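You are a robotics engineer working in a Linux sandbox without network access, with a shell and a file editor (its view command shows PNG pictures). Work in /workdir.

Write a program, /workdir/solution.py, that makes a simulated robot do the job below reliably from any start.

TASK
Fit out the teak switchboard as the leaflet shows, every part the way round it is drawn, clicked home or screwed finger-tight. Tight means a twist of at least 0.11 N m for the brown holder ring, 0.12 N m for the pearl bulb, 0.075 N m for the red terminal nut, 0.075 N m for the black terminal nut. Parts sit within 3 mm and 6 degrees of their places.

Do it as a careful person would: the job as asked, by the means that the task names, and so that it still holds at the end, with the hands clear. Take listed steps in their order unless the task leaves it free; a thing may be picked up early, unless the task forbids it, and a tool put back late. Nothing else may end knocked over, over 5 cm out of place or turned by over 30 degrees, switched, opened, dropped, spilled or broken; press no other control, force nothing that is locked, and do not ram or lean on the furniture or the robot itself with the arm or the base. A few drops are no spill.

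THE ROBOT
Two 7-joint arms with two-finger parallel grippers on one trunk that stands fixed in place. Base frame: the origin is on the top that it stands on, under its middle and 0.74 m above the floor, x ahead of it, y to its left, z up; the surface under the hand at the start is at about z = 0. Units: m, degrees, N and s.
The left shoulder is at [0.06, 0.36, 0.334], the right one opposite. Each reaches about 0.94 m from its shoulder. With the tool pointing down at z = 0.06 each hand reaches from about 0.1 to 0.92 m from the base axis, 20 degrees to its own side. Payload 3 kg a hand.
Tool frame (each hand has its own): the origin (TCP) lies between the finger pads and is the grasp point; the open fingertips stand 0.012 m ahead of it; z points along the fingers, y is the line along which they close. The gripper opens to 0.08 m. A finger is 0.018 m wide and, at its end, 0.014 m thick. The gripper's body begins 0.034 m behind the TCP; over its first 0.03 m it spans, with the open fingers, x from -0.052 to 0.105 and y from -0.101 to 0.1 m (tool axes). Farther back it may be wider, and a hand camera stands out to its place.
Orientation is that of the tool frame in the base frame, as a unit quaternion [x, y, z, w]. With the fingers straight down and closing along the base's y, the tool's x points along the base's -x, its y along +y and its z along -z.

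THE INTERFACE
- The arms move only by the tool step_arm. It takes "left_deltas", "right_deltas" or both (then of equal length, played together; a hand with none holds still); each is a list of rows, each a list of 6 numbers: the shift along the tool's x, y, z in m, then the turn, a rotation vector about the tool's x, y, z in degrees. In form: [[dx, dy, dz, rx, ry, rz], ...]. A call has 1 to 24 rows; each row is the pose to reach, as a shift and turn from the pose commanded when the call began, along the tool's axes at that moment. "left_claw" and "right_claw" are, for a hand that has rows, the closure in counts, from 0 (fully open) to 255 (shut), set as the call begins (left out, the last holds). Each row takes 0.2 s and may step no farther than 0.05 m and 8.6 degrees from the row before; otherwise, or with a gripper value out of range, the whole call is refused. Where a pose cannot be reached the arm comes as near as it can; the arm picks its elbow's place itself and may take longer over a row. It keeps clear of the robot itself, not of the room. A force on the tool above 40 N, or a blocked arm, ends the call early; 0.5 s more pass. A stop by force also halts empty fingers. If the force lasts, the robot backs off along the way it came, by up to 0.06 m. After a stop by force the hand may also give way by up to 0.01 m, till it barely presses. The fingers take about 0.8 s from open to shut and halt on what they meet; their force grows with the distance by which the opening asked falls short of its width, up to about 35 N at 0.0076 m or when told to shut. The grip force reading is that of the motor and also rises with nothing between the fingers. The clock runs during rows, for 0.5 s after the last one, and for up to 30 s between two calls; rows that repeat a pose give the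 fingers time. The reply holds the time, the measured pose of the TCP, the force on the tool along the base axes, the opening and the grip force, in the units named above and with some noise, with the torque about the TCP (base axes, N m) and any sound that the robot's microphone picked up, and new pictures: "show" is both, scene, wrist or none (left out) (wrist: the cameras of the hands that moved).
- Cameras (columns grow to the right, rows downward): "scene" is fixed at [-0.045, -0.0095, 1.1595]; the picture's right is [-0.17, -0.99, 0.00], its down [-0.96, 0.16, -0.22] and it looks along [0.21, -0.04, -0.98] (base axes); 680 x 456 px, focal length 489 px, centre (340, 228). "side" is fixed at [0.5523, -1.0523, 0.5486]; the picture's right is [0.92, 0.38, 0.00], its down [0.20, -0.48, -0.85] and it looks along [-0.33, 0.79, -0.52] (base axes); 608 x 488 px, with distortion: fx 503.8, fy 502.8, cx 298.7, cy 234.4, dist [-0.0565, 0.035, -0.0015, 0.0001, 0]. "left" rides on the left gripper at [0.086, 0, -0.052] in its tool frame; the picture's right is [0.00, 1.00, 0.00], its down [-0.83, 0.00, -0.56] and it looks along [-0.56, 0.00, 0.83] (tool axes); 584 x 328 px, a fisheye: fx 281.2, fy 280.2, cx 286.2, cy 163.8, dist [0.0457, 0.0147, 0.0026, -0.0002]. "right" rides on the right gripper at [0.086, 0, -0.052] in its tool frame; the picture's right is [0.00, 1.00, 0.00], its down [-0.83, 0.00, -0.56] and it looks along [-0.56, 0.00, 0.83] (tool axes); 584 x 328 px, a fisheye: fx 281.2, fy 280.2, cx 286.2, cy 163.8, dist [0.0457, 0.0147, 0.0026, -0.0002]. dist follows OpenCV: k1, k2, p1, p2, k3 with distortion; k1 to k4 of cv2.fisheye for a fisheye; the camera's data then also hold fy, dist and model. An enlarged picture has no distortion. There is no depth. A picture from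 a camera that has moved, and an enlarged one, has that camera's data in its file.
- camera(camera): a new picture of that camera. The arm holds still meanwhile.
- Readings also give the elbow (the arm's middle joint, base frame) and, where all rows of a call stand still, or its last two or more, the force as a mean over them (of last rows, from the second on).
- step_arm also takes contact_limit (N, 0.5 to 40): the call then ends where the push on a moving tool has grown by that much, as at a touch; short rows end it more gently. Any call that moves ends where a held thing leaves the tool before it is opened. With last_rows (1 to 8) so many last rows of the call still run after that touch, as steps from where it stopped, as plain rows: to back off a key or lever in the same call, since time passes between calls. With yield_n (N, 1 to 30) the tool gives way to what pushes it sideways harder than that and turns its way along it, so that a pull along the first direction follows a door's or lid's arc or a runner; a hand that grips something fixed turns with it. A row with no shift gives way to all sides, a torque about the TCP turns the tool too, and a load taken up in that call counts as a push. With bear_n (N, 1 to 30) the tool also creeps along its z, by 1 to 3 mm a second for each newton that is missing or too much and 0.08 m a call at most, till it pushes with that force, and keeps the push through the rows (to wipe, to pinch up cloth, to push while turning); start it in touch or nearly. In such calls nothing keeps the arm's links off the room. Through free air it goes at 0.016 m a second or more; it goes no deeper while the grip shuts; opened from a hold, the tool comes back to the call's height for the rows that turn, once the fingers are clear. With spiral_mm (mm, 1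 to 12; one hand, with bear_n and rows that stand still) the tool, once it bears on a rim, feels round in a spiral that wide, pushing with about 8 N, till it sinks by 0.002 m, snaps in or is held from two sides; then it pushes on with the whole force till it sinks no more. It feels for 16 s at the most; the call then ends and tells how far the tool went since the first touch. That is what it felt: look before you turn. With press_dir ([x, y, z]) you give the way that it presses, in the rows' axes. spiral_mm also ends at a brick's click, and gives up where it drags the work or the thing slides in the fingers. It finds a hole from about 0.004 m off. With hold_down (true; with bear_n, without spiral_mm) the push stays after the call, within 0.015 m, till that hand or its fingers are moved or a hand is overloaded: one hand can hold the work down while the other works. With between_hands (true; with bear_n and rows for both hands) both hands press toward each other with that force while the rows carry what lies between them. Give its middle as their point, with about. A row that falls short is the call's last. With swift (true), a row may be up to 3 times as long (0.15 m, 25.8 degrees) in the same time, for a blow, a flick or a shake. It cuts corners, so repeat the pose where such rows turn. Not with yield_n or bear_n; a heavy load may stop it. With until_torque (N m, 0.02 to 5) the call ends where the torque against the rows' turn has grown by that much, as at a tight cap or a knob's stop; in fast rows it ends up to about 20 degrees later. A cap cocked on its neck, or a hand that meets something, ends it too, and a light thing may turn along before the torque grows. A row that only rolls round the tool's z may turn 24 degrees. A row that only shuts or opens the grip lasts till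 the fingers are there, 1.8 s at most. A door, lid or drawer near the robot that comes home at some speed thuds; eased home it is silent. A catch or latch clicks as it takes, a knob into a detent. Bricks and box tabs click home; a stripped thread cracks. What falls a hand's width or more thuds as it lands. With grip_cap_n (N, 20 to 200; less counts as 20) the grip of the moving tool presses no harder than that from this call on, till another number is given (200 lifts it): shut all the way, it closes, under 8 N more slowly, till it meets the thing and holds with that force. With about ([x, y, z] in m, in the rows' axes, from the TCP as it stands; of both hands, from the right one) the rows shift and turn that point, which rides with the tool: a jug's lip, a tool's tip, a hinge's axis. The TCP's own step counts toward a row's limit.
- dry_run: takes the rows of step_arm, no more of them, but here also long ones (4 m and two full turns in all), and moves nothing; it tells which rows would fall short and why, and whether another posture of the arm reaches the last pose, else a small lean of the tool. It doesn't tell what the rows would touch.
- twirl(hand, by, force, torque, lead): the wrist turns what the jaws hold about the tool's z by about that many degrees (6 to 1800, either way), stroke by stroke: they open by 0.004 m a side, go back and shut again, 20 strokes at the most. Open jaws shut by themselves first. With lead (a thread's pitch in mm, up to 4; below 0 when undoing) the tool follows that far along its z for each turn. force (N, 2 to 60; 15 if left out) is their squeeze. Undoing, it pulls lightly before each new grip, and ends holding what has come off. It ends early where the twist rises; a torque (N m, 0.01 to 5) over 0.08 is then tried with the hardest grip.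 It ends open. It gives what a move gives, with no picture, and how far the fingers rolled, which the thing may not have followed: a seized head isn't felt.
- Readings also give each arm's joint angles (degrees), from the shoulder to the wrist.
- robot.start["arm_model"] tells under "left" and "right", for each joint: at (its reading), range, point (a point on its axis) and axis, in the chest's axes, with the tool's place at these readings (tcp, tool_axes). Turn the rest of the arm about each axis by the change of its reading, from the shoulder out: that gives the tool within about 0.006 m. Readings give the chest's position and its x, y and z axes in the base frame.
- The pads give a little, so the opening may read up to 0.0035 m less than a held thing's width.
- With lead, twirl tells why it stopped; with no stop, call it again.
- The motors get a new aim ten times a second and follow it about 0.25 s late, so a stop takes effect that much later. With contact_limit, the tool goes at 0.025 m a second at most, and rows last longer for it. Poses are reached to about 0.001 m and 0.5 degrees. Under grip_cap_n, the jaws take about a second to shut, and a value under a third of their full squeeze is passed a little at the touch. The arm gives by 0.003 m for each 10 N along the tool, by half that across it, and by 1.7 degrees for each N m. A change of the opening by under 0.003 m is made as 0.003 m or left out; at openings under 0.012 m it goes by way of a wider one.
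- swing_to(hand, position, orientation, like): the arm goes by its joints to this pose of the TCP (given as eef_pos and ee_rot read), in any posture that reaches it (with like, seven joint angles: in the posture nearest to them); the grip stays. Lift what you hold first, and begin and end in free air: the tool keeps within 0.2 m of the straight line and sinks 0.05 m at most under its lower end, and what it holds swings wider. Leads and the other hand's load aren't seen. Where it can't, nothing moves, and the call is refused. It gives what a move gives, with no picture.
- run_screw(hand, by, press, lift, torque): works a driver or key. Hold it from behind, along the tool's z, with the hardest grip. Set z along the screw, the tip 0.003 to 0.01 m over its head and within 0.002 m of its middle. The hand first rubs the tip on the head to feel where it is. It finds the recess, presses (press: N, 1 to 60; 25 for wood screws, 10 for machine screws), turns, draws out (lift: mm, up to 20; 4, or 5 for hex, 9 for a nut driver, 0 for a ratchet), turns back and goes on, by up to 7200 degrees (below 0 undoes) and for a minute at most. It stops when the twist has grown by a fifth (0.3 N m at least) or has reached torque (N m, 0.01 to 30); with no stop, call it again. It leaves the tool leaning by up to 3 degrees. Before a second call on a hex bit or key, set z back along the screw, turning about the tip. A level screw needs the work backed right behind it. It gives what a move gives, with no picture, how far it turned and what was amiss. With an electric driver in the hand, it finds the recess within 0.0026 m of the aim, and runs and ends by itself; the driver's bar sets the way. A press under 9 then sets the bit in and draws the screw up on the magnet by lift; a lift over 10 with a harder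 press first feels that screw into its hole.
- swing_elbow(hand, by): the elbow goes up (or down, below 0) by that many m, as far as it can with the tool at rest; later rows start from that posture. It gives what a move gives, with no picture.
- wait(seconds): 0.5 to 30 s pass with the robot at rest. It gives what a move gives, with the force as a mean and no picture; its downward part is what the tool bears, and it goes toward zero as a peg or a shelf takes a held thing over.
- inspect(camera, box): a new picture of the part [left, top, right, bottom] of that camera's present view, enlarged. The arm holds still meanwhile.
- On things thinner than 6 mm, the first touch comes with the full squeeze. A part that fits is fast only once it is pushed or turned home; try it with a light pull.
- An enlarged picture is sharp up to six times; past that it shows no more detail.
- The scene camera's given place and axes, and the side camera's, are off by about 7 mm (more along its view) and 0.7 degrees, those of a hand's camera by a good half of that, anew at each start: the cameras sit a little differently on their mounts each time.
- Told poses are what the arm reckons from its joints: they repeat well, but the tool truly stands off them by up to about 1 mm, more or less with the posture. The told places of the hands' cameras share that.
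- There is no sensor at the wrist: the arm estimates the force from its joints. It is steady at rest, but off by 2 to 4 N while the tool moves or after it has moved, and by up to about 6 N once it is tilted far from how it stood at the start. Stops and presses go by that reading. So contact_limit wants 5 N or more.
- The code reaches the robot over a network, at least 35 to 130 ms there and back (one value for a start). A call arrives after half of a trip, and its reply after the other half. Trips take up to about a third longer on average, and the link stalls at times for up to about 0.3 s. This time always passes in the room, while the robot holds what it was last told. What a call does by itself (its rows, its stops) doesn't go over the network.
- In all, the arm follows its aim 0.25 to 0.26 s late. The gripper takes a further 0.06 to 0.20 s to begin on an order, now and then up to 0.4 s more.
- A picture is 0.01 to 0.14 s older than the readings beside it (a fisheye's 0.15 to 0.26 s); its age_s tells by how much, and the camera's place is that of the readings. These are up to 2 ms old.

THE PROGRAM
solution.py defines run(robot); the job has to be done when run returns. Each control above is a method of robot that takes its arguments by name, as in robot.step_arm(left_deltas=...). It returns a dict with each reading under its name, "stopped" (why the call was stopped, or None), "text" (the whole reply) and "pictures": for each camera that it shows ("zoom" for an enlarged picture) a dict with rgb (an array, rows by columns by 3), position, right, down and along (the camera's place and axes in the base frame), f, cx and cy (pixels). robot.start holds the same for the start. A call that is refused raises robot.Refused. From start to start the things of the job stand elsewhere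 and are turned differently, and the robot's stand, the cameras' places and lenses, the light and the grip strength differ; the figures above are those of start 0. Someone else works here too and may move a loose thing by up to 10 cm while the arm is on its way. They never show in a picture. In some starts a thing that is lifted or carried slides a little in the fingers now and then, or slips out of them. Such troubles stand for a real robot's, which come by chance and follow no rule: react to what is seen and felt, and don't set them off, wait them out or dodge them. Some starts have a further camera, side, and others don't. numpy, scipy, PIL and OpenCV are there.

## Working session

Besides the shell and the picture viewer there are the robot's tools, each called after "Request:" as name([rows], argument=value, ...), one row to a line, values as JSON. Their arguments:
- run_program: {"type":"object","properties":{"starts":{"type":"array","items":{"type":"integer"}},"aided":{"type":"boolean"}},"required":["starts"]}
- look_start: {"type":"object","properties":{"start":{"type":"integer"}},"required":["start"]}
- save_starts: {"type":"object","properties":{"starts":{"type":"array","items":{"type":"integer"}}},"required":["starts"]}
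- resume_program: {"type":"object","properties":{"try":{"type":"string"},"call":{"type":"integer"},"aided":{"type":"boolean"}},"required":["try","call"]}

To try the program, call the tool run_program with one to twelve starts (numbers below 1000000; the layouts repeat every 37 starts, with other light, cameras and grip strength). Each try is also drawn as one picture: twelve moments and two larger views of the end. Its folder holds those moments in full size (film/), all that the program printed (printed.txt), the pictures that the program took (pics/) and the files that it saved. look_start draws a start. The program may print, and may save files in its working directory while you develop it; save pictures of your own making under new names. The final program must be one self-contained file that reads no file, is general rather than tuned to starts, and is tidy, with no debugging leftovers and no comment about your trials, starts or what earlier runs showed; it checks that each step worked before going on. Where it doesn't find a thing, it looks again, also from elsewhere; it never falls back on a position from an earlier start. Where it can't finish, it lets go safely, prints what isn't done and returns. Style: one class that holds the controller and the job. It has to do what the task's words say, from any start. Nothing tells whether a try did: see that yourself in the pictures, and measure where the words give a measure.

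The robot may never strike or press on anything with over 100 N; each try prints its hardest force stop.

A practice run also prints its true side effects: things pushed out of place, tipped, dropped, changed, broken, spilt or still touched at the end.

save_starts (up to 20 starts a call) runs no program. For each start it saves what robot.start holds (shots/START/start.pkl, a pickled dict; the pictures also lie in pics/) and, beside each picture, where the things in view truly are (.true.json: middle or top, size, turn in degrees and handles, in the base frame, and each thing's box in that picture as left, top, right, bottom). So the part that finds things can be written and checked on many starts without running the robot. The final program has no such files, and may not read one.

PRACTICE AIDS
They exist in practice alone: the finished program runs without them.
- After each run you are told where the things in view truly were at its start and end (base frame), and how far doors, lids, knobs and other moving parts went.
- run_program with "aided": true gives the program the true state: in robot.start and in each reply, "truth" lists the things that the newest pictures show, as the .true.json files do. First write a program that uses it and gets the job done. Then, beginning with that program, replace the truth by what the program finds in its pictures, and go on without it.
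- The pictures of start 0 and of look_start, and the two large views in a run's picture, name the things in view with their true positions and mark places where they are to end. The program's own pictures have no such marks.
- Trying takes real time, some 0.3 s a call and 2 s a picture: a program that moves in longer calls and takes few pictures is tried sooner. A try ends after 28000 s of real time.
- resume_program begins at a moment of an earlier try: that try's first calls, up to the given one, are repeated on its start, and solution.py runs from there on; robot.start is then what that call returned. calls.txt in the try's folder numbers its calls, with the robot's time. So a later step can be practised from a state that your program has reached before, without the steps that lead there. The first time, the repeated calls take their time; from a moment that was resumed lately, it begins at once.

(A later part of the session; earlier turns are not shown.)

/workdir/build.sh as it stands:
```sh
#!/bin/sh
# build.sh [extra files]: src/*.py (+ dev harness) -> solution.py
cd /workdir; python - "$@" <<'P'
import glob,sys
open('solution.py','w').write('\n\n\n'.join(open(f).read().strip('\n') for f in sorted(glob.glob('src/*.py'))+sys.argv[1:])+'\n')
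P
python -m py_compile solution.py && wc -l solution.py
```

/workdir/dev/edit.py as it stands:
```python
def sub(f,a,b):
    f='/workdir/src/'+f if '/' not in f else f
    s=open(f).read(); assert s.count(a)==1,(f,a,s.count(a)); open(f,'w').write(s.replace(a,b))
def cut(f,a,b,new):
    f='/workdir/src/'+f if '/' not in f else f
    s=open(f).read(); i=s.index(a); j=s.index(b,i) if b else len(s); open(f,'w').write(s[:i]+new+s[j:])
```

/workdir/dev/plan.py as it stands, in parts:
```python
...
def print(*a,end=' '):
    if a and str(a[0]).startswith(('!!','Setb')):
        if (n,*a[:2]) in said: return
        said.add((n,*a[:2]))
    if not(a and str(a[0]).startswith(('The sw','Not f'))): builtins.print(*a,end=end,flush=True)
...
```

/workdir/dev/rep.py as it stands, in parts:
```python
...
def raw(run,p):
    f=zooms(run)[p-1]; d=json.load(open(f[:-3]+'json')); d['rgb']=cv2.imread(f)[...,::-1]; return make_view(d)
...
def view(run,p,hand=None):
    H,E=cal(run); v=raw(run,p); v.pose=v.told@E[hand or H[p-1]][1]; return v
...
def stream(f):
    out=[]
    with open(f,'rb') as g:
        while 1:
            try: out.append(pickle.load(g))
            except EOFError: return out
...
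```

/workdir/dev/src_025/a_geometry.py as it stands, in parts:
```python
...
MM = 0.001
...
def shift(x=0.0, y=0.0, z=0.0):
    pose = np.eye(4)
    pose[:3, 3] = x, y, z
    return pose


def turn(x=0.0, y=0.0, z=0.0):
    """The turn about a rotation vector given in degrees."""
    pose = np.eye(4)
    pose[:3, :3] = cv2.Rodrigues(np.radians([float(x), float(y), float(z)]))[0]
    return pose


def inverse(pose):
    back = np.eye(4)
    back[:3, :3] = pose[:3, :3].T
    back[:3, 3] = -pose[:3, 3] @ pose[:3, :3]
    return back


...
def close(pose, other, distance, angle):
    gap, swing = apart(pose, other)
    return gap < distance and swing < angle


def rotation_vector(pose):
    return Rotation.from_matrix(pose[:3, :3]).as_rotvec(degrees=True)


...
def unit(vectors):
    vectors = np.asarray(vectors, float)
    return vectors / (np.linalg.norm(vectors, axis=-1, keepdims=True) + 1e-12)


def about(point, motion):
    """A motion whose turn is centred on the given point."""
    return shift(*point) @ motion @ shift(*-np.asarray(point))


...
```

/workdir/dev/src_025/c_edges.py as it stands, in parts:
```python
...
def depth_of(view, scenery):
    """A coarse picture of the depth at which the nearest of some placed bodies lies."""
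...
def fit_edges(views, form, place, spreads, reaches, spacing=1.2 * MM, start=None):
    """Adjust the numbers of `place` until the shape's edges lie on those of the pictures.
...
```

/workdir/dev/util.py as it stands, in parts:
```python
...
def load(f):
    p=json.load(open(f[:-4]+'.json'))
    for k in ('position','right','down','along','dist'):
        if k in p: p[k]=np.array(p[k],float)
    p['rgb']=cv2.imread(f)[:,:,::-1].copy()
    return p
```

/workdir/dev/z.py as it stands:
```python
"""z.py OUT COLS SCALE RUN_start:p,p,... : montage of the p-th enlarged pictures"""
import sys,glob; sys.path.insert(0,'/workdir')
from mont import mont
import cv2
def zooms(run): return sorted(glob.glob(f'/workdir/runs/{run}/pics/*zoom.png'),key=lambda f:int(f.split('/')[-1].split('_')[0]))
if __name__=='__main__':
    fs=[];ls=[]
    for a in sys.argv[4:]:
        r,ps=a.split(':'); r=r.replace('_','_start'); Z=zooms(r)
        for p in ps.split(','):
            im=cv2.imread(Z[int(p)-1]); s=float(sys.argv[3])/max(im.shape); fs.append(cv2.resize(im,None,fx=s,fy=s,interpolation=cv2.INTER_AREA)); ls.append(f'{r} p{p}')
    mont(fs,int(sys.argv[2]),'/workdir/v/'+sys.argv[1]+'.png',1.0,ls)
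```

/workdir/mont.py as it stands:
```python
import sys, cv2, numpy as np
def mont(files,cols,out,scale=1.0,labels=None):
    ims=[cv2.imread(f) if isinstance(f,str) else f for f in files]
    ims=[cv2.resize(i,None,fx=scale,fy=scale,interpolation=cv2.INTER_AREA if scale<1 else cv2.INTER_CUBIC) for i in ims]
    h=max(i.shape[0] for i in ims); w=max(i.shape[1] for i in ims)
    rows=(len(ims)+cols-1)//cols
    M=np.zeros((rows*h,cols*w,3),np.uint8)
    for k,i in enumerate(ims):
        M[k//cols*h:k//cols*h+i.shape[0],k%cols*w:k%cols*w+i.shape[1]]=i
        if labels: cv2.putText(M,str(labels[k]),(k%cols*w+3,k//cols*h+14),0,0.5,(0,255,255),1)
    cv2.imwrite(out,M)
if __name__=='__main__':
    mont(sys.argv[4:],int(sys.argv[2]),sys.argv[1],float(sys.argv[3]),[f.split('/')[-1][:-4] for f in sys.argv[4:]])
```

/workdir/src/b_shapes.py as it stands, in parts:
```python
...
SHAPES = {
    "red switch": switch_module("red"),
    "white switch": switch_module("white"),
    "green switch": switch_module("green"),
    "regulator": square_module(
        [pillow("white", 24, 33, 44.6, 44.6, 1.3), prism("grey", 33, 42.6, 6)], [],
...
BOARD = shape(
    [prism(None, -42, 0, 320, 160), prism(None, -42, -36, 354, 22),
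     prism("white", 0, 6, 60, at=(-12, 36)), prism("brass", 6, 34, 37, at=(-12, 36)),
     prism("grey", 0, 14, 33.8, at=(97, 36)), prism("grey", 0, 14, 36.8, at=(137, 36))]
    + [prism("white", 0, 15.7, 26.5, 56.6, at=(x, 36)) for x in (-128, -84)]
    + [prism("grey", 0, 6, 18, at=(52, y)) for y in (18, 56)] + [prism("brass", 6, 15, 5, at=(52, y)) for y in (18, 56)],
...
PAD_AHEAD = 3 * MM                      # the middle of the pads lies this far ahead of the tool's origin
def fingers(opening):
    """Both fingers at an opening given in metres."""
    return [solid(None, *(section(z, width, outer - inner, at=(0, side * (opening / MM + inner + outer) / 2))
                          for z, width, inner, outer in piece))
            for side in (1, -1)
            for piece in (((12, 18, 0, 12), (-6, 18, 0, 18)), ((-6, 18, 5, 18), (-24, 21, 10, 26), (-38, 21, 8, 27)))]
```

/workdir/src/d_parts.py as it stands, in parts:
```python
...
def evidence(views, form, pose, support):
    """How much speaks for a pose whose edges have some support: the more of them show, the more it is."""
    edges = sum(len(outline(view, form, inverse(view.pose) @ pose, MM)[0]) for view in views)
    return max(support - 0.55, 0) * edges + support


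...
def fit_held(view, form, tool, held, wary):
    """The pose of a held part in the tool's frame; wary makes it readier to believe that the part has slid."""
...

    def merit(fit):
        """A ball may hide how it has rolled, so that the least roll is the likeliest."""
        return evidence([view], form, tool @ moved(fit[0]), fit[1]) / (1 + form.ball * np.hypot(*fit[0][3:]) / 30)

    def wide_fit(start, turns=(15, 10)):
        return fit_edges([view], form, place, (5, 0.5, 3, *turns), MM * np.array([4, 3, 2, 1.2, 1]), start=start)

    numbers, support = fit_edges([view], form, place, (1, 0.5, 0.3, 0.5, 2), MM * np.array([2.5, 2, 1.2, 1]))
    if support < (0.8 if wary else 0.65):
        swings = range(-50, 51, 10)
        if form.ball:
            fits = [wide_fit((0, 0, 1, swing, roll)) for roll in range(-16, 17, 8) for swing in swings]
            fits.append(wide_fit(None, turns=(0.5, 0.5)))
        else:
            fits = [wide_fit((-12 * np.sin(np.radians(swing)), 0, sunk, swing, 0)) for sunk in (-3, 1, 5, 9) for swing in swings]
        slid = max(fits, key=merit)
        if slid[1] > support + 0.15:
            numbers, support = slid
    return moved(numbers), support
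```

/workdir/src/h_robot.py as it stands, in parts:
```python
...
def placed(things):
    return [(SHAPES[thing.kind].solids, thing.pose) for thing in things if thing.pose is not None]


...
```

```bash
cd /workdir; cat > /tmp/t4.py <<'E'
exec(open('/workdir/dev/rep.py').read())
form=SHAPES['bulb']
def both(view,tool,held):
    pads, sideways = np.array([0, 0, PAD_AHEAD]), unit(np.cross((0, 1, 0), held[:3, 2]))
    moved=lambda n: shift(*n[:3] * MM) @ turn(y=n[3]) @ about(pads, turn(*n[4] * sideways)) @ held
    place=lambda n,view: inverse(view.pose) @ tool @ moved(n)
    ev=lambda f: evidence([view], form, tool @ moved(f[0]), f[1])
    wide=lambda start,turns=(15,10): fit_edges([view], form, place, (5, 0.5, 3, *turns), MM * np.array([4, 3, 2, 1.2, 1]), start=start)
    a=fit_edges([view], form, place, (1, 0.5, 0.3, 0.5, 2), MM * np.array([2.5, 2, 1.2, 1]))
    fits=[wide((0,0,1,s,r)) for r in range(-16,17,8) for s in range(-50,51,10)]
    far=[f for f in fits if abs(f[0][3])>10]; near=[f for f in fits if abs(f[0][3])<=10] or [a]
    return ' | '.join(f'{f[0][3:].round(0)} s{f[1]:.2f} e{ev(f):.0f}' for f in (a,max(near,key=ev),max(far,key=ev)))
for d in sorted(glob.glob('/workdir/runs/02[456]_start*')):
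    run=d.split('/')[-1]
    L=[l for l in stream(d+'/looks.pkl') if l['load'] and l['load'].thing.kind=='bulb']
    if not L: continue
    ps=(190,193,232) if run.endswith('396') else (24,26,30,32,36,43) if run[:3]=='026' else [L[-1]['p']]
    Ls={l['p']:l for l in L}
    for p in ps:
        l=Ls[p]; v=raw(run,p); v.pose=v.told@l['eye'].error
        v.depth=depth_of(v,[(fingers(l['opening']),l['tool']),(BOARD.solids,l['board'])]+placed(l['things']))
        print(run,p,both(v,l['tool'],inverse(l['load'].square)))
E
OMP_NUM_THREADS=1 python /tmp/t4.py; python dev/z.py b0 4 400 026_0:24,30,32,43
```

```text
024_start381 122 [-0. -0.] s0.84 e80 | [-0. -0.] s0.84 e79 | [-22.   4.] s0.75 e36
024_start383 220 [-0.  0.] s0.87 e86 | [-0.  0.] s0.86 e84 | [-23.   3.] s0.75 e38
024_start384 133 [-0.  0.] s0.82 e73 | [-0.  0.] s0.84 e77 | [-20.  -2.] s0.70 e29
024_start386 123 [-0. -0.] s0.81 e70 | [-0. -1.] s0.83 e75 | [-23.  -3.] s0.69 e27
024_start387 204 [ 0. -1.] s0.84 e78 | [ 0. -1.] s0.84 e78 | [-36.   5.] s0.85 e42
024_start389 103 [-0.  0.] s0.77 e61 | [-0.  0.] s0.78 e61 | [23. -2.] s0.63 e24
024_start390 179 [0. 0.] s0.87 e88 | [-0.  0.] s0.89 e96 | [-24.  -3.] s0.80 e50
024_start391 239 [-0. -0.] s0.81 e72 | [-0. -0.] s0.82 e74 | [-23.  -3.] s0.71 e30
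024_start392 123 [-0. -0.] s0.79 e67 | [-0. -0.] s0.79 e65 | [-22.  -2.] s0.70 e28
024_start394 118 [-0.  0.] s0.83 e75 | [-1.  0.] s0.83 e76 | [-23.   5.] s0.76 e37
024_start395 108 [-1. -0.] s0.80 e68 | [-2. -1.] s0.81 e70 | [-24.  -3.] s0.70 e27
025_start388 156 [-0. -0.] s0.82 e74 | [-0. -1.] s0.83 e75 | [-21.  -2.] s0.73 e35
025_start393 176 [-0. -0.] s0.82 e76 | [-0. -0.] s0.84 e81 | [-22.   4.] s0.72 e33
025_start396 190 [-1.  4.] s0.83 e74 | [-1.  4.] s0.86 e80 | [-22.   5.] s0.73 e32
025_start396 193 [-0.  3.] s0.45 e0 | [-1.  7.] s0.75 e52 | [29.  0.] s0.63 e23
025_start396 232 [0. 1.] s0.55 e1 | [ 9. -4.] s0.99 e63 | [-15.   4.] s1.00 e67
025_start397 128 [-0.  0.] s0.79 e66 | [-0.  0.] s0.79 e65 | [-26.  -5.] s0.65 e18
025_start398 175 [ 0. -0.] s0.77 e59 | [ 1. -0.] s0.78 e60 | [-22.   2.] s0.62 e14
025_start399 137 [-0. -0.] s0.76 e58 | [-0. -0.] s0.77 e59 | [-23.   3.] s0.66 e21
025_start400 137 [-1. -0.] s0.82 e74 | [-1. -0.] s0.83 e77 | [-29.  -6.] s0.76 e34
025_start401 143 [-0. -1.] s0.81 e72 | [-0. -1.] s0.80 e67 | [-22.  -3.] s0.70 e29
025_start402 138 [-0.  0.] s0.79 e63 | [-0. -0.] s0.79 e65 | [-22.  -2.] s0.71 e29
025_start403 114 [-0. -0.] s0.80 e66 | [-0. -0.] s0.81 e68 | [-22.   3.] s0.67 e23
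025_start404 173 [-1.  1.] s0.83 e75 | [-1.  1.] s0.83 e75 | [-23.   5.] s0.76 e38
025_start405 108 [-0. -0.] s0.83 e78 | [-0. -0.] s0.85 e82 | [36. -0.] s0.71 e45
026_start0 24 [-0.  5.] s0.57 e7 | [0. 9.] s0.87 e92 | [-21.   3.] s0.77 e44
026_start0 26 [0. 3.] s0.54 e1 | [-0.  9.] s0.80 e69 | [-22.   3.] s0.72 e32
026_start0 30 [-0.  1.] s0.77 e60 | [ 9. -0.] s0.80 e68 | [-24.  -0.] s1.00 e82
026_start0 32 [ 0. -1.] s0.53 e1 | [-7. -1.] s0.67 e32 | [-23.  -0.] s0.93 e72
026_start0 36 [-0.  0.] s0.82 e74 | [-0.  0.] s0.83 e76 | [-22.  -3.] s0.73 e34
026_start0 43 [-0.  0.] s0.73 e51 | [-6.  0.] s0.75 e57 | [31. -1.] s0.59 e13
026_start26 24 [-0.  7.] s0.82 e75 | [-1.  7.] s0.83 e75 | [-23.   8.] s0.78 e43
026_start26 26 [-0.  1.] s0.45 e0 | [0. 8.] s0.74 e52 | [-21.   3.] s0.69 e26
026_start26 30 [ 0. -1.] s0.56 e2 | [-3. 12.] s0.63 e21 | [-24.  -0.] s0.86 e56
026_start26 32 [0. 1.] s0.61 e17 | [-7.  2.] s0.65 e25 | [-26.  -2.] s0.86 e59
026_start26 36 [-0.  0.] s0.69 e37 | [-0.  0.] s0.77 e59 | [-20.   2.] s0.66 e22
026_start26 43 [-1.  0.] s0.68 e36 | [-1.  1.] s0.69 e39 | [42. -0.] s0.64 e17
026_start7 24 [0. 5.] s0.56 e4 | [1. 9.] s0.84 e80 | [-40.  -7.] s0.75 e31
026_start7 26 [-0.  8.] s0.79 e69 | [0. 9.] s0.84 e82 | [-28.   1.] s0.63 e17
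026_start7 30 [0. 1.] s0.47 e0 | [-5. -2.] s0.63 e21 | [-24.   1.] s0.88 e65
026_start7 32 [-0.  0.] s0.51 e1 | [-7.  2.] s0.61 e16 | [-24.   1.] s0.88 e59
026_start7 36 [-0.  1.] s0.79 e64 | [-0.  1.] s0.81 e70 | [-22.  -2.] s0.68 e25
026_start7 43 [-0. -0.] s0.72 e50 | [-0. -0.] s0.73 e52 | [28. -0.] s0.60 e15
```

View /workdir/v/b0.png

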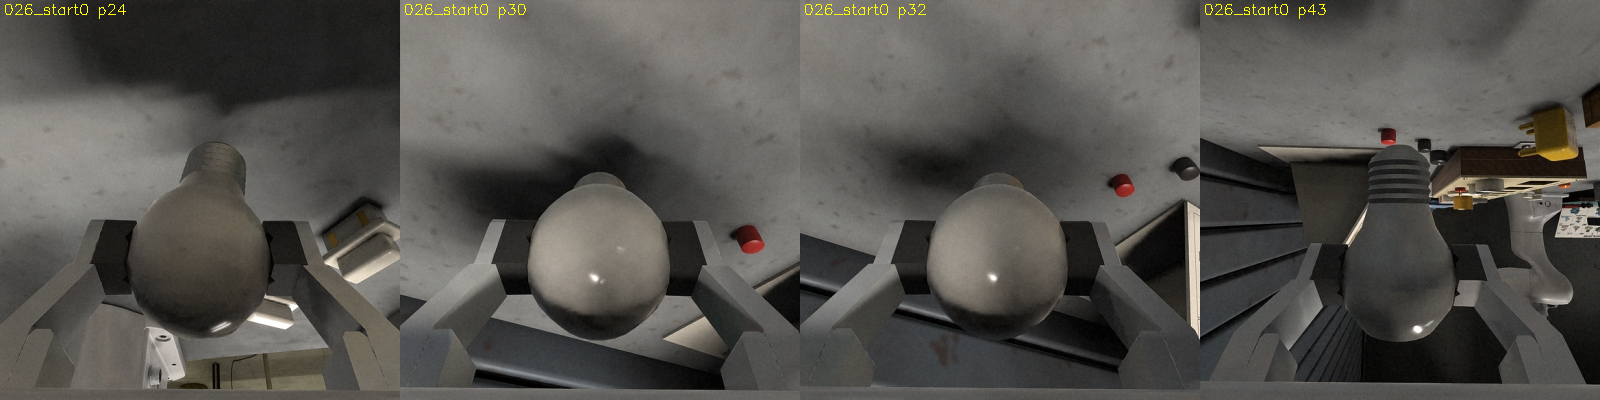

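```bash
cd /workdir; cat > /tmp/e4.py <<'E'
exec(open('/workdir/dev/edit.py').read())
cut('d_parts.py','''    def merit(fit):
        """A ball''',None,'''    def merit(fit):
        return evidence([view], form, tool @ moved(fit[0]), fit[1])

    def best_from(starts, turns=(15, 10)):
        return max((fit_edges([view], form, place, (5, 0.5, 3, *turns), MM * np.array([4, 3, 2, 1.2, 1]), start=start)
                    for start in starts), key=merit)

    swings = range(-50, 51, 10)
    fit = fit_edges([view], form, place, (1, 0.5, 0.3, 0.5, 2), MM * np.array([2.5, 2, 1.2, 1]))
    if form.ball:                               # its outline hardly changes as it rolls, so it is always tried all ways
        for slid in (best_from([None], turns=(0.5, 0.5)),
                     best_from((0, 0, 1, swing, roll) for roll in range(-16, 17, 8) for swing in swings)):
            fit = slid if merit(slid) > 1.3 * merit(fit) else fit
    elif fit[1] < (0.8 if wary else 0.65):
        slid = best_from((-12 * np.sin(np.radians(swing)), 0, sunk, swing, 0) for sunk in (-3, 1, 5, 9) for swing in swings)
        fit = slid if slid[1] > fit[1] + 0.15 else fit
    return moved(fit[0]), fit[1]
''')
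E
python /tmp/e4.py; cat > dev/t_held_all.py <<'E'
exec(open('/workdir/dev/rep.py').read())
# replay every in-hand picture of some runs; print those that differ from the log
for d in sorted(glob.glob('/workdir/runs/'+sys.argv[1]+'_start*')):
    run=d.split('/')[-1]; Ls={l['p']:l for l in stream(d+'/looks.pkl')}; n=0
    for old,p in re.findall(r'held (.*)\n\[\d+ p(\d+)',open(d+'/log.txt').read()):
        l=Ls[int(p)]; v=raw(run,int(p)); v.pose=v.told@l['eye'].error; load=l['load']; form=SHAPES[load.thing.kind]
        v.depth=depth_of(v,[(fingers(l['opening']),l['tool']),(BOARD.solids,l['board'])]+placed(l['things']))
        h,s=fit_held(v,form,l['tool'],inverse(load.square),not close(load.grasp,load.square,3*MM,3)); dd=h@load.square; n+=1
        o=np.array(re.findall(r'-?[\d.]+',old),float)
        if abs(o[:3]-dd[:3,3]*1e3).max()>0.5 or abs(o[3]-rotation_vector(dd)[1])>1 or (form.ball and run[:3]=='026'):
            print(run,p,load.thing.kind,old,'->',(dd[:3,3]*1e3).round(1),rotation_vector(dd).round(1),round(s,2))
    print(run,n)
E
(OMP_NUM_THREADS=1 python dev/t_held_all.py 026 > /tmp/o26.txt &  OMP_NUM_THREADS=1 python dev/t_held_all.py 025 > /tmp/o25.txt; wait); cat /tmp/o26.txt /tmp/o25.txt
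```

```text
026_start0 24 bulb [ 0.3 -1.4  0.2] 0.2 0.87 -> [ 0.3 -1.4  0.2] [-9.5  0.2  0. ] 0.87
026_start0 26 bulb [ 0.3 -0.3 -0.1] -0.2 0.8 -> [ 0.3 -0.3 -0.1] [-9.4 -0.2 -0. ] 0.8
026_start0 30 bulb [ 0.7  0.1 -0.5] -0.1 0.77 -> [ 2.1  0.2 -0.3] [  0.1 -23.6   0. ] 1.0
026_start0 32 bulb [1.6 0.7 0.5] -23.5 0.93 -> [1.6 0.7 0.5] [  0.2 -23.5   0. ] 0.93
026_start0 36 bulb [ 0.2  0.4 -0. ] -0.2 0.82 -> [ 0.2  0.4 -0. ] [-0.1 -0.2 -0. ] 0.82
026_start0 43 bulb [-0.6 -0.2  0.4] -0.2 0.73 -> [-0.6 -0.2  0.4] [-0.3 -0.2  0.3] 0.73
026_start0 6
026_start26 24 bulb [-0.3 -0.1  0.1] -0.5 0.82 -> [-0.3 -0.1  0.1] [-7.2 -0.5 -0. ] 0.82
026_start26 26 bulb [ 0.   0.1 -0.2] 0.1 0.74 -> [ 0.   0.1 -0.2] [-8.4  0.1  0. ] 0.74
026_start26 30 bulb [1.1 0.3 0.5] -23.9 0.86 -> [1.1 0.3 0.5] [  0.3 -23.9   0.1] 0.86
026_start26 32 bulb [1.2 0.7 0.4] -25.6 0.86 -> [1.2 0.7 0.4] [  2.5 -25.6   0.6] 0.86
026_start26 36 bulb [0.  0.1 0.3] -0.2 0.69 -> [-1.2  0.1  1.7] [-0.2  0.   0. ] 0.77
026_start26 43 bulb [0.1 0.4 0.9] -0.9 0.68 -> [0.1 0.4 0.9] [-0.1 -0.9  0.4] 0.68
026_start26 6
026_start7 24 bulb [ 0.3 -0.8  0.4] 0.6 0.84 -> [ 0.3 -0.8  0.4] [-8.8  0.6  1.4] 0.84
026_start7 26 bulb [-0.2 -1.3 -0.2] -0.1 0.79 -> [-0.2 -1.3 -0.2] [-8.3 -0.1  1.3] 0.79
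026_start7 30 bulb [ 1.7 -1.3  0.4] -23.9 0.88 -> [ 1.7 -1.3  0.4] [ -0.6 -23.9  -0.1] 0.88
026_start7 32 bulb [ 2.4 -0.6  0.7] -24.0 0.88 -> [ 2.4 -0.6  0.7] [ -0.6 -24.   -0.1] 0.88
026_start7 36 bulb [-0.1 -0.9  0.8] -0.3 0.79 -> [-0.1 -0.9  0.8] [-1.  -0.3 -0. ] 0.79
026_start7 43 bulb [-0.  -0.4  0.7] -0.3 0.72 -> [-0.  -0.4  0.7] [ 0.1 -0.3 -0.1] 0.72
026_start7 6
025_start388 24 red switch from two sides ['heard: snap']  [340.4 -54.1  59.9] 43.4 -> [-1.  -0.1  4.4] [-0.   0.3  0. ] 0.89
025_start388 28 white switch from two sides ['heard: snap']  [339.9 -92.9  56.2] 43.7 -> [-1.4 -1.2  0.7] [ 0.  -0.2  0. ] 0.83
025_start388 37 green switch from two sides ['heard: snap']  [ 340.5 -130.8   56.3] 43.7 -> [-0.6  0.   0.2] [0.  0.4 0. ] 0.87
025_start388 46 regulator from two sides ['heard: snap']  [ 340.6 -182.2   56.2] 43.7 -> [0.1 0.4 0.3] [0.  0.3 0. ] 0.87
025_start388 55 outlet from two sides ['heard: snap']  [ 340.7 -247.3   56.2] 44.4 -> [-0.6 -0.  -0.3] [ 0.  -0.2  0. ] 0.98
025_start388 59 fuse carrier from two sides ['heard: snap']  [414.2  -1.8  77.4] 13.2 -> [ 1.8 -0.4  0.5] [0.  0.7 0. ] 0.77
025_start388 63 fuse carrier from two sides ['heard: snap']  [418.4 -45.8  77.1] 13.2 -> [ 1.5 -0.  -0.3] [-0.   0.8  0. ] 0.85
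025_start388 67 orange pilot light from two sides ['heard: snap']  [340.7  10.3  54.8] 19.0 -> [ 1.  -0.3  0. ] [0.  0.5 0. ] 0.85
025_start388 90 blue pilot light from two sides ['heard: snap']  [339.7 -22.8  54.2] 19.4 -> [-2.  -0.7 -0. ] [0.  0.2 0. ] 0.85
025_start388 126 grey capacitor from two sides ['heard: snap']  [ 417.  -226.4   83.7] 25.9 -> [ 0.6 -0.   0.6] [-0.  -0.2  0. ] 0.93
025_start388 130 blue capacitor from two sides ['heard: snap']  [ 416.3 -267.5   89.1] 28.8 -> [ 1.2  0.2 -0.4] [-0.  -1.2  0. ] 0.86
025_start388 139 tester from two sides ['heard: snap']  [ 340.6 -247.2   67.8] 39.6 -> [-0.2  0.2  0.5] [ 0.   0.8 -0. ] 0.84
025_start388 148 knob from two sides ['heard: snap']  [ 339.6 -181.1   67.2] 21.6 -> [ 1.4 -0.1  0.1] [-0. -0.  0.] 0.95
025_start388 36
025_start393 29 red switch from two sides ['heard: snap']  [239.9  -5.2  56.5] 43.7 -> [-0.4 -0.1  1. ] [0.  0.2 0. ] 0.91
025_start393 33 white switch from two sides ['heard: snap']  [240.3 -43.8  56.2] 43.7 -> [0.3 0.4 0.8] [ 0.  -0.8  0. ] 0.85
025_start393 42 green switch from two sides ['heard: snap']  [240.2 -81.6  55.8] 43.7 -> [-0.7  0.   0.2] [0.  0.4 0. ] 0.89Traceback (most recent call last):
  File "/workdir/dev/t_held_all.py", line 6, in <module>
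    l=Ls[int(p)]; v=raw(run,int(p)); v.pose=v.told@l['eye'].error; load=l['load']; form=SHAPES[load.thing.kind]
                                                                                               ^^^^^^^^^^
AttributeError: 'NoneType' object has no attribute 'thing'
```

```bash
cd /workdir; sed -i "s/r'held (.\*)/r'\\\\n   held (.*)/" dev/t_held_all.py; grep findall dev/t_held_all.py | head -1; ./build.sh dev/harness.py; (cd /tmp/s1; OMP_NUM_THREADS=1 python /workdir/dev/sim.py 26 2>&1 | tail -2) & OMP_NUM_THREADS=1 python dev/t_held_all.py 025 | cut -c1-150; wait
```

```text
    for old,p in re.findall(r'\n   held (.*)\n\[\d+ p(\d+)',open(d+'/log.txt').read()):
2028 solution.py
025_start388 23
025_start393 27
025_start396 190 bulb [ 0.1 -0.   1.8] -22.0 0.72 -> [-0.5 -0.1  1.1] [-3.5 -0.8 -0. ] 0.83
025_start396 193 bulb [-4.5  0.1  1.5] 29.2 0.62 -> [-3.2 -0.4  1.3] [-7.  -0.9 -0.1] 0.75
025_start396 196 bulb [-1.1  0.5  0.4] -0.1 0.54 -> [-2.4 -0.   1. ] [-7.  -1.6 -0.1] 0.79
025_start396 199 bulb [-1.6  0.4  1.7] -23.1 0.66 -> [-2.5  0.   1.3] [-6.7 -1.1 -0.1] 0.77
025_start396 202 bulb [-1.7 -0.3  1.7] -23.3 0.67 -> [-2.9 -0.6  1.6] [-6.7 -0.9 -0.1] 0.78
025_start396 205 bulb [-1.5 -0.1  2. ] -23.4 0.75 -> [-2.6 -0.4  1.6] [-6.8 -0.6 -0. ] 0.81
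025_start396 208 bulb [-2.  -0.   1.7] -23.4 0.73 -> [-3.2 -0.5  1.5] [-6.6 -0.8 -0. ] 0.81
025_start396 211 bulb [-2.2  0.3  1.6] -23.0 0.74 -> [-3.3 -0.   1.4] [-7.4 -0.2 -0. ] 0.85
025_start396 214 bulb [-1.4 -0.2  1.6] -23.4 0.67 -> [-2.5 -0.6  1.3] [-6.7 -0.8 -0. ] 0.8
025_start396 217 bulb [-1.6  0.3  2.1] -23.0 0.72 -> [-2.6 -0.1  1.8] [-7.3  0.5  0. ] 0.83
025_start396 220 bulb [-2.1  0.2  1.8] -22.8 0.7 -> [-3.2 -0.1  1.6] [-7.4  0.9  0.1] 0.82
025_start396 223 bulb [-2.3  0.1  1.4] -22.8 0.7 -> [-3.3 -0.4  1.2] [-7.2  0.2  0. ] 0.82
025_start396 225 bulb [-2.4  0.   1.8] -22.9 0.68 -> [-3.3 -0.4  1.5] [-7.7  0.6  0. ] 0.79
025_start396 232 bulb [-1.   0.1  3. ] 31.0 0.99 -> [0.8 0.  2.4] [ 0. -0.  0.] 0.99
025_start396 235 bulb [-1.1 -0.8  2.9] 31.2 1.0 -> [ 0.5 -0.8  2.3] [0.  0.1 0. ] 0.98
025_start396 238 bulb [0.5 0.3 0.5] -0.0 0.95 -> [1.  0.6 0.8] [  3.6 -16.   10.4] 1.0
025_start396 241 bulb [1.6 0.6 1.1] -0.1 0.8 -> [2.  0.7 1.7] [  0.4 -20.1   1.3] 0.87
025_start396 244 bulb [ 1.5 -0.6  1.6] -0.1 0.88 -> [-0.5 -0.8  2.4] [-6.3 31.9 -6.8] 0.98
025_start396 43
025_start397 25
025_start398 59 orange pilot light [-0.3  0.2 -0.6] 7.0 0.91 -> [-0.4 -0.  -0. ] [-0.   0.4 -0. ] 0.74
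025_start398 29
025_start399 23
025_start400 23
025_start401 24
025_start402 24
025_start403 22
025_start404 27
025_start405 21
The switchboard is fitted out.
sim 1311 real 50 pics 132 MB 216 left []
```

```bash
cd /workdir; cat src/a_geometry.py src/d_board.py src/e_arm.py src/f_room.py
```

```text
"""Fit out the test switchboard with two arms.

Lengths are metres and angles degrees, except in the shape tables, which are in millimetres.
Poses are 4 x 4 matrices. The board's frame has its origin in the middle of its face plate,
x along the row of switches, y toward the leaflet and z up. A part's frame has its origin under
its foot and the board's axes when it sits the way round that the leaflet draws it.
"""
import contextlib
import itertools
import re
from types import SimpleNamespace as Record

import cv2
import numpy as np
from scipy.optimize import linear_sum_assignment
from scipy.spatial import ConvexHull
from scipy.spatial.transform import Rotation

MM = 0.001
HANDS = ("left", "right")


def amended(record, **changes):
    return Record(**{**vars(record), **changes})


# ---------------------------------------------------------------- poses

def shift(x=0.0, y=0.0, z=0.0):
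    pose = np.eye(4)
    pose[:3, 3] = x, y, z
    return pose


def turn(x=0.0, y=0.0, z=0.0):
    """The turn about a rotation vector given in degrees."""
    pose = np.eye(4)
    pose[:3, :3] = cv2.Rodrigues(np.radians([float(x), float(y), float(z)]))[0]
    return pose


def inverse(pose):
    back = np.eye(4)
    back[:3, :3] = pose[:3, :3].T
    back[:3, 3] = -pose[:3, 3] @ pose[:3, :3]
    return back


def carry(pose, points):
    return np.asarray(points) @ pose[:3, :3].T + pose[:3, 3]


def carry_each(poses, points):
    return points @ poses[:, :3, :3].transpose(0, 2, 1) + poses[:, None, :3, 3]


def apart(pose, other):
    """The distance and the angle between two poses."""
    difference = pose - other
    chord = np.linalg.norm(difference[..., :3, :3], axis=(-1, -2)) / np.sqrt(8)
    return np.linalg.norm(difference[..., :3, 3], axis=-1), 2 * np.degrees(np.arcsin(np.minimum(chord, 1)))


def close(pose, other, distance, angle):
    gap, swing = apart(pose, other)
    return gap < distance and swing < angle


def rotation_vector(pose):
    return Rotation.from_matrix(pose[:3, :3]).as_rotvec(degrees=True)


def heading(pose):
    return np.degrees(np.arctan2(pose[1, 0], pose[0, 0]))


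def lean(pose):
    """The angle between a frame's z axis and the vertical."""
    return np.degrees(np.arccos(np.clip(pose[2, 2], -1, 1)))


def wrap(angle, period=360.0):
    return (angle + period / 2) % period - period / 2


def unit(vectors):
    vectors = np.asarray(vectors, float)
    return vectors / (np.linalg.norm(vectors, axis=-1, keepdims=True) + 1e-12)


def about(point, motion):
    """A motion whose turn is centred on the given point."""
    return shift(*point) @ motion @ shift(*-np.asarray(point))


# ---------------------------------------------------------------- shapes

def section(z, width, length=None, radius=None, at=(0, 0)):
    """Corners of a level outline: a circle, or a rectangle with rounded corners."""
    if length is None:
        length, radius = width, width / 2
    radius = radius or 0.0
    steps = 1 if radius == 0 else 3 if radius < 2.2 else 5 if radius < 6 else 9
    corners = []
    for quarter, (sx, sy) in enumerate(((1, 1), (-1, 1), (-1, -1), (1, -1))):
        for angle in np.radians(90 * quarter + np.linspace(0, 90, steps)):
            corners.append((at[0] + sx * (width / 2 - radius) + radius * np.cos(angle),
                            at[1] + sy * (length / 2 - radius) + radius * np.sin(angle), z))
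    corners = np.array(corners) * MM
    return corners[np.linalg.norm(corners - np.roll(corners, 1, 0), axis=1) > 1e-7]


def solid(colour, *sections):
    """The convex body spanned by some outlines."""
    corners = np.vstack(sections)
    planes = np.unique(ConvexHull(corners).equations.round(6), axis=0)
    middle = (corners.min(0) + corners.max(0)) / 2
    return Record(colour=colour, corners=corners, planes=planes, middle=middle,
                  radius=np.linalg.norm(corners - middle, axis=1).max())


def prism(colour, bottom, top, width, length=None, radius=None, at=(0, 0)):
    return solid(colour, section(bottom, width, length, radius, at), section(top, width, length, radius, at))


def pillow(colour, bottom, top, width, length, radius):
    """A box with all its edges rounded."""
    sections = []
    for angle in np.radians((0, 45, 90)):
        inset, rise = radius * (1 - np.cos(angle)), radius * (1 - np.sin(angle))
        for z in (bottom + rise, top - rise):
            sections.append(section(z, width - 2 * inset, length - 2 * inset, round(radius - inset, 6)))
    return solid(colour, *sections)


def lathe(colour, *profile, at=(0, 0)):
    """A round body from pairs of height and diameter."""
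    return solid(colour, *(section(z, diameter, at=at) for z, diameter in profile))


def mark(colour, corners, facing=1):
    """An outline that shows on an upper face or, facing -1, on a lower one; its colour, if any, fills it."""
    return Record(colour=colour, corners=corners, facing=facing)


def shape(solids, marks=(), **facts):
    corners = np.vstack([body.corners for body in solids])
    middle = (corners.min(0) + corners.max(0)) / 2
    return Record(solids=list(solids), marks=list(marks), corners=corners, middle=middle,
                  radius=np.linalg.norm(corners - middle, axis=1).max(), **facts)


def pierce(starts, rays, body, grow=0.0):
    """The shares of their length at which rays enter and leave a convex body; a miss leaves first."""
    outside = starts @ body.planes[:, :3].T + body.planes[:, 3] - grow
    slope = rays @ body.planes[:, :3].T
    slope[np.abs(slope) < 1e-12] = 1e-12
    crossing = -outside / slope
    return np.where(slope < 0, crossing, 0).max(-1, initial=0), np.where(slope > 0, crossing, 1).min(-1, initial=1)


def skin(solids, spacing):
    """Points spread over the surfaces of some bodies."""
    points = []
    for body in solids:
        low, high = body.corners.min(0), body.corners.max(0)
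        grid = np.array(list(itertools.product(*map(np.linspace, low, high, 2 + ((high - low) // spacing).astype(int)))))
        rays = grid[((grid == low) | (grid == high)).any(1)] - body.middle
        points.append(body.middle + rays * pierce(body.middle, rays, body)[1][:, None])
    return np.vstack(points)
# ---------------------------------------------------------------- finding the board and the leaflet

def glimpse(view, points):
    """The pixels of points of the base frame, and which of them the view shows."""
    ahead = carry(inverse(view.pose), points)
    pixels = project(view, ahead)
    return pixels, (pixels > 0).all(-1) & (pixels < view.size - 1).all(-1) & (ahead[..., 2] > 0.02)


def mosaic(views, images, points):
    """The mean of what one image per view holds at a grid of points."""
    total = count = 1e-6
    for view, image in zip(views, images):
        pixels, shown = glimpse(view, points)
        total, count = total + shown * sample(image, pixels), count + shown
    return (total / (count + 1e-3)).astype(np.float32)


def fit_pose(views, form, pose, spreads, reaches, spacing=1.2 * MM):
    """The pose near the given one that suits the pictures best, and the share of edges that fit.

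    The spreads (mm and degrees) go by the shape's own axes; the reaches are in mm.
    """
    def moved(numbers):
        return pose @ about(form.middle, shift(*numbers[:3] * MM) @ turn(*numbers[3:]))

    numbers, support = fit_edges(views, form, lambda numbers, view: inverse(view.pose) @ moved(numbers),
                                 np.maximum(spreads, 1e-3), np.array(reaches) * MM, spacing)
    return moved(numbers), support


def find_board(views):
    """The pose of the board, by the cream colour and then the edges of its face plate."""
    cell = 5 * MM
    grid = np.moveaxis(np.mgrid[0:0.8:cell, -0.7:0.7:cell, BOARD_HEIGHT:1][..., 0], 0, -1)
    colours = (cv2.split(np.float32(view.rgb)) for view in views)
    cream = mosaic(views, ((np.minimum(red, green) - blue) / (green + 60) for red, green, blue in colours), grid)
    cream = np.clip(cream - np.median(cream), 0, 0.12)
    guesses = []
    for angle in range(0, 180, 3):
        stencil = np.zeros((91, 91), np.float32)
        for size, weight in (((380, 220), -1), ((320, 160), 1)):
            corners = carry(turn(z=angle), section(0, *size))[:, 1::-1] / cell + 45
            cv2.fillConvexPoly(stencil, np.int32(corners * 16), weight, shift=4)
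        _, merit, _, (column, row) = cv2.minMaxLoc(cv2.filter2D(cream, -1, stencil, borderType=cv2.BORDER_CONSTANT))
        guesses.append((merit, angle, *grid[row, column]))
    _, angle, *place = max(guesses)
    views = [view for view in views if glimpse(view, place)[1]]
    pose, support = max((fit_pose(views, BOARD, shift(*place) @ turn(z=angle + flip), (10, 10, 0, 0, 0, 3), (12, 9, 6, 5), 5 * MM)
                         for flip in (0, 180)), key=lambda fit: fit[1])
    return pose, support


def find_leaflet(views, board):
    """The pose of the leaflet, a bright sheet that slopes up behind the board."""
    guesses = np.array([board @ shift(x, y, -BOARD_HEIGHT) @ turn(z=angle) for angle in range(-14, 15, 2)
                        for x in np.arange(-0.2, 0.2, 0.01) for y in np.arange(0.1, 0.25, 0.01)])
    rim, along = beads(LEAFLET_SHEET, 0.03)
    inward = np.cross(along, unit(np.cross(along[-1], along[0]))) * -8 * MM
    views = [Record(**{**vars(view), "rgb": cv2.morphologyEx(view.rgb, cv2.MORPH_CLOSE, np.ones((9, 9)))})
             for view in views if glimpse(view, guesses[:, :3, 3])[1].any()]
    contrast = np.zeros(len(guesses))
    for view in views:
        (inner, shown), (outer, _) = (glimpse(view, carry_each(guesses, rim + side * inward)) for side in (1, -1))
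        bright = view.rgb[..., 1]
        contrast += (shown * np.clip(np.log((sample(bright, inner) + 10) / (sample(bright, outer) + 10)), -0.3, 0.3)).sum(1)
    return fit_pose(views, LEAFLET, guesses[contrast.argmax()], (10, 10, 0, 0, 0, 2), (10, 8, 6, 4, 3), 8 * MM)[0]


def calibrate(views, board):
    """The board's pose and the error of a camera's mount, from that camera's views of the board."""
    def unpack(numbers):
        return board @ shift(*numbers[:2]) @ turn(z=numbers[2]), shift(*numbers[3:6]) @ turn(*numbers[6:])

    def place(numbers, view):
        pose, error = unpack(numbers)
        return inverse(view.told @ error) @ pose

    spreads = np.array([0.01, 0.01, 2] + [0.005] * 3 + [0.5] * 3)
    fits = []
    for start in (0 * spreads, *np.random.default_rng(0).normal(0, 0.7 * spreads, (10, len(spreads)))):
        fits.append(fit_edges(views, BOARD, place, spreads, MM * np.array([12, 12, 9, 8, 6, 4, 3, 2, 1.2, 1]), 4 * MM, start))
        if fits[-1][1] > 0.75:
            break
    numbers, support = max(fits, key=lambda fit: fit[1])
    return *unpack(numbers), support
# ---------------------------------------------------------------- the arms

DOWN = turn(y=180)                      # the tool pointing down, its camera toward the robot


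def read_arm(model, chest):
    """An arm's joints in the base frame."""
    tool = shift(*(np.array(model["tcp"]) + chest))
    tool[:3, :3] = Rotation.from_matrix(np.transpose(model["tool_axes"])).as_matrix()
    points = np.array(model["point"]) + chest
    return Record(at=np.array(model["at"]), limits=np.array(model["range"]), points=points,
                  axes=unit(model["axis"]), tool=tool, shoulder=points[0], sense=np.sign(model["axis"][0][2]))


def forward(arm, joints):
    """Tool poses, joint points and joint axes for rows of joint angles."""
    angles = np.radians(np.atleast_2d(joints) - arm.at)
    chain = np.tile(np.eye(4), (len(angles), 1, 1))
    points, axes = [], []
    for point, axis, angle in zip(arm.points, arm.axes, angles.T):
        points.append(chain[:, :3, :3] @ point + chain[:, :3, 3])
        axes.append(chain[:, :3, :3] @ axis)
        cross = np.cross(np.eye(3), axis)
        link = np.tile(np.eye(4), (len(angles), 1, 1))
        link[:, :3, :3] += np.sin(angle)[:, None, None] * cross + (1 - np.cos(angle))[:, None, None] * (cross @ cross)
        link[:, :3, 3] = point - link[:, :3, :3] @ point
        chain = chain @ link
    return chain @ arm.tool, np.stack(points, 1), np.stack(axes, 1)


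def solve_arm(arm, tools):
    """Joint angles with the elbow up for each tool pose, and whether they reach it."""
    flange = tools[:, :3, 3] - 0.2 * tools[:, :3, 2] - arm.shoulder
    azimuth = np.degrees(np.arctan2(flange[:, 1], flange[:, 0]))
    roll = np.degrees(np.arctan2(-tools[:, 0, 1] - tools[:, 1, 0], tools[:, 1, 1] - tools[:, 0, 0]))
    joints = np.tile([0.0, 20.0, 0.0, 125.0, 0.0, 40.0, 0.0], (len(tools), 1))
    middle = arm.limits[6].mean()
    joints[:, 0] = arm.sense * azimuth
    joints[:, 6] = middle + wrap(arm.sense * (azimuth - roll) - middle)
    for step in range(16):
        reached, points, axes = forward(arm, joints)
        error = np.hstack([tools[:, :3, 3] - reached[:, :3, 3],
                           0.15 * np.cross(reached[:, :3, :3], tools[:, :3, :3], axis=1).sum(2)])
        slopes = np.concatenate([np.cross(axes, reached[:, None, :3, 3] - points), 0.3 * axes], 2)
        upright = np.diag([0, 0, 0.004, 0, 0.001, 0, 0]) * (step < 11)
        pull = slopes @ error[:, :, None] - (np.radians(joints) @ upright)[:, :, None]
        change = np.degrees(np.linalg.solve(slopes @ slopes.transpose(0, 2, 1) + upright + 1e-4 * np.eye(7), pull))[..., 0]
        change *= 25 / np.maximum(25, np.abs(change).max(1, keepdims=True))
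        joints = np.clip(joints + change, *arm.limits.T)
    return joints, np.linalg.norm(error, axis=1) < 1 * MM
# ---------------------------------------------------------------- room for the hands

CELL = 2 * MM
MAP_CORNER, MAP_CELLS = np.array([-0.4, -1.1]), np.array([800, 1100])
MARGINS = (1, 3, 6, 11)                 # in cells
BALL = unit([spot for spot in itertools.product((-1, 0, 1), (-1, 0, 1), (-1, 0)) if any(spot)])


def cell_of(points):
    return np.clip(((points[..., :2] - MAP_CORNER) / CELL).astype(int), 0, MAP_CELLS - 1)


def pile_up(relief, solids, pose, grow=0.0):
    """Raise a map of heights to the tops of some bodies, grown all round by a length."""
    back = inverse(pose)
    for body in solids:
        corners = carry(pose, body.corners)
        (top, left), (bottom, right) = cell_of(corners.min(0) - grow), cell_of(corners.max(0) + grow) + 1
        spots = MAP_CORNER + CELL * (np.mgrid[top:bottom, left:right].reshape(2, -1).T + 0.5)
        enter, leave = pierce(carry(back, np.column_stack([spots, np.full(len(spots), 2)])), -2 * back[:3, 2], body, grow)
        window = relief[top:bottom, left:right]
        window[:] = np.maximum(window, np.where(enter < leave, 2 - 2 * enter, 0).reshape(window.shape))


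def widen(relief):
    """The map with everything on it grown sideways by each of the margins."""
    layers = []
    for cells in range(1, MARGINS[-1] + 1):
        relief = cv2.dilate(relief, cv2.getStructuringElement(cv2.MORPH_CROSS if cells % 2 else cv2.MORPH_RECT, (3, 3)))
        if cells in MARGINS:
            layers.append(relief)
    return np.stack(layers, -1)


def headroom(layers, points):
    """For rows of points, how far the lowest lies above each layer of the map."""
    cells = cell_of(points)
    return (points[..., 2:].astype(np.float32) - layers[cells[..., 0], cells[..., 1]]).min(-2)


PALM_SKIN = np.vstack([skin(PALM[:-1], 14 * MM), skin(PALM[-1:], 30 * MM)])
PALM_CORNERS = np.vstack([body.corners for body in PALM[1:3]] + [PALM[0].corners[4:36:9]])
FINGER_SKIN = skin(fingers(MM), 7 * MM)


def finger_skin(tools, openings):
    """Points on the fingers for rows of tool poses and openings."""
    spread = np.sign(FINGER_SKIN) * (0, 0.5, 0) * (np.reshape(openings, (-1, 1, 1)) - MM)
    return carry_each(tools, FINGER_SKIN + spread)


def arm_skin(arm, joints, tools):
    """Points on the palm, the wrist and the forearm for rows of postures."""
    _, points, axes = forward(arm, joints)
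    elbow, wrist, side = points[:, 3], points[:, 5], 0.06 * axes[:, 5]
    centres = np.stack([wrist + side, wrist - side, wrist, 0.75 * wrist + 0.25 * elbow, (wrist + elbow) / 2], 1)
    balls = (centres[:, :, None] + 0.06 * BALL).reshape(len(tools), centres.shape[1] * len(BALL), 3)
    return np.concatenate([carry_each(tools, PALM_SKIN), balls], 1)


def slack(arm, joints):
    """How many degrees postures keep from where the arm would begin to swing its elbow aside."""
    reserve = np.array([(20, 20), (10, 10), (20, 20), (30, 3), (20, 20), (8, 20), (29, 29)])
    return np.minimum(joints - arm.limits[:, 0] - reserve[:, 0], arm.limits[:, 1] - reserve[:, 1] - joints).min(1)


def way_out(tools):
    """The direction in which hands leave a grasp: up between the fingers or, if they lean far, straight back."""
    up = unit((0, 0, 1) - tools[..., 2:3, 1] * tools[..., :3, 1])
    return np.where(tools[..., 2:3, 2] < -0.87, up, -tools[..., :3, 2])


def withdrawn(tools, distance):
    tools = tools.copy()
    tools[..., :3, 3] += distance * way_out(tools)
    return tools


def between(start, goal, shares):
    """Poses on the straight way from one pose to another."""
    swing = rotation_vector(inverse(start) @ goal)
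    return np.array([shift(*share * (goal - start)[:3, 3]) @ start @ turn(*share * swing) for share in shares])


def paced(poses, stride):
    """As many of the closely spaced poses of a way as make rows of at most one stride."""
    distances, angles = apart(poses[:-1], poses[1:])
    way = np.r_[0, np.cumsum(np.maximum(distances / stride, angles / 7.5) + 1e-6)]
    places = np.interp(np.linspace(0, way[-1], int(way[-1] + 0.98) + 1)[1:], way, np.arange(len(poses)) - 1e-9)
    return [between(poses[int(place)], poses[int(place) + 1], [place % 1])[0] for place in places]


def routes(room, hand, start, goal, opening, cargo, floor):
    """Lists of rows that take a hand up, over everything and down to a pose; cargo holds points on its load.

    The later ones keep nearer to the open air in front of the robot, by a detour or by a slant of the rise and descent.
    """
    arm = room.arms[hand]
    open_air = arm.shoulder * (1, 0.6, 0) + (0.42, 0, 0)

    def raised(pose, level, slant):
        way = way_out(pose) if slant is None else np.array([*slant * unit((open_air - pose[:3, 3])[:2]), 1])
        return shift(*way * max(0, level - pose[2, 3]) / max(way[2], 0.3)) @ pose

    for margin, (detour, slant) in itertools.product((3, 1, 0), ((0, None), (0, 0), (0.12, None), (0.12, 0), (0.04, 0.7))):
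        for rise in np.arange(0, 0.34, 0.03):
            level = max(floor, min(start[2, 3], goal[2, 3])) + rise
            first, last = raised(start, level, slant), raised(goal, level, slant)
            ends = np.array([shift(*detour * unit((open_air - pose[:3, 3])[:2])) @ pose for pose in (first, last)])
            swing = forward(arm, np.linspace(*solve_arm(arm, ends)[0], 40))[0]
            swing[:, 2, 3] = np.linspace(*ends[:, 2, 3], len(swing))
            shares = np.linspace(0, 1, 6)
            way = np.vstack([between(first, ends[0], shares), swing[1:-1], between(ends[1], last, shares)])
            joints, reached = solve_arm(arm, way)
            points = np.concatenate([arm_skin(arm, joints, way), finger_skin(way, opening), carry_each(way, cargo)], 1)
            if (reached.all() or margin == 0) and headroom(room.layers, points)[:, margin].min() > 0.025:
                ramps = np.vstack([between(start, first, shares[1:]), between(goal, last, shares[1:])])
                if slant == 0 or headroom(room.layers, arm_skin(arm, solve_arm(arm, ramps)[0], ramps))[:, 0].min() > 0:
                    yield paced(np.array([start, first]), 0.035) + paced(way, 0.044) + paced(np.array([last, goal]), 0.025)
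                break
```

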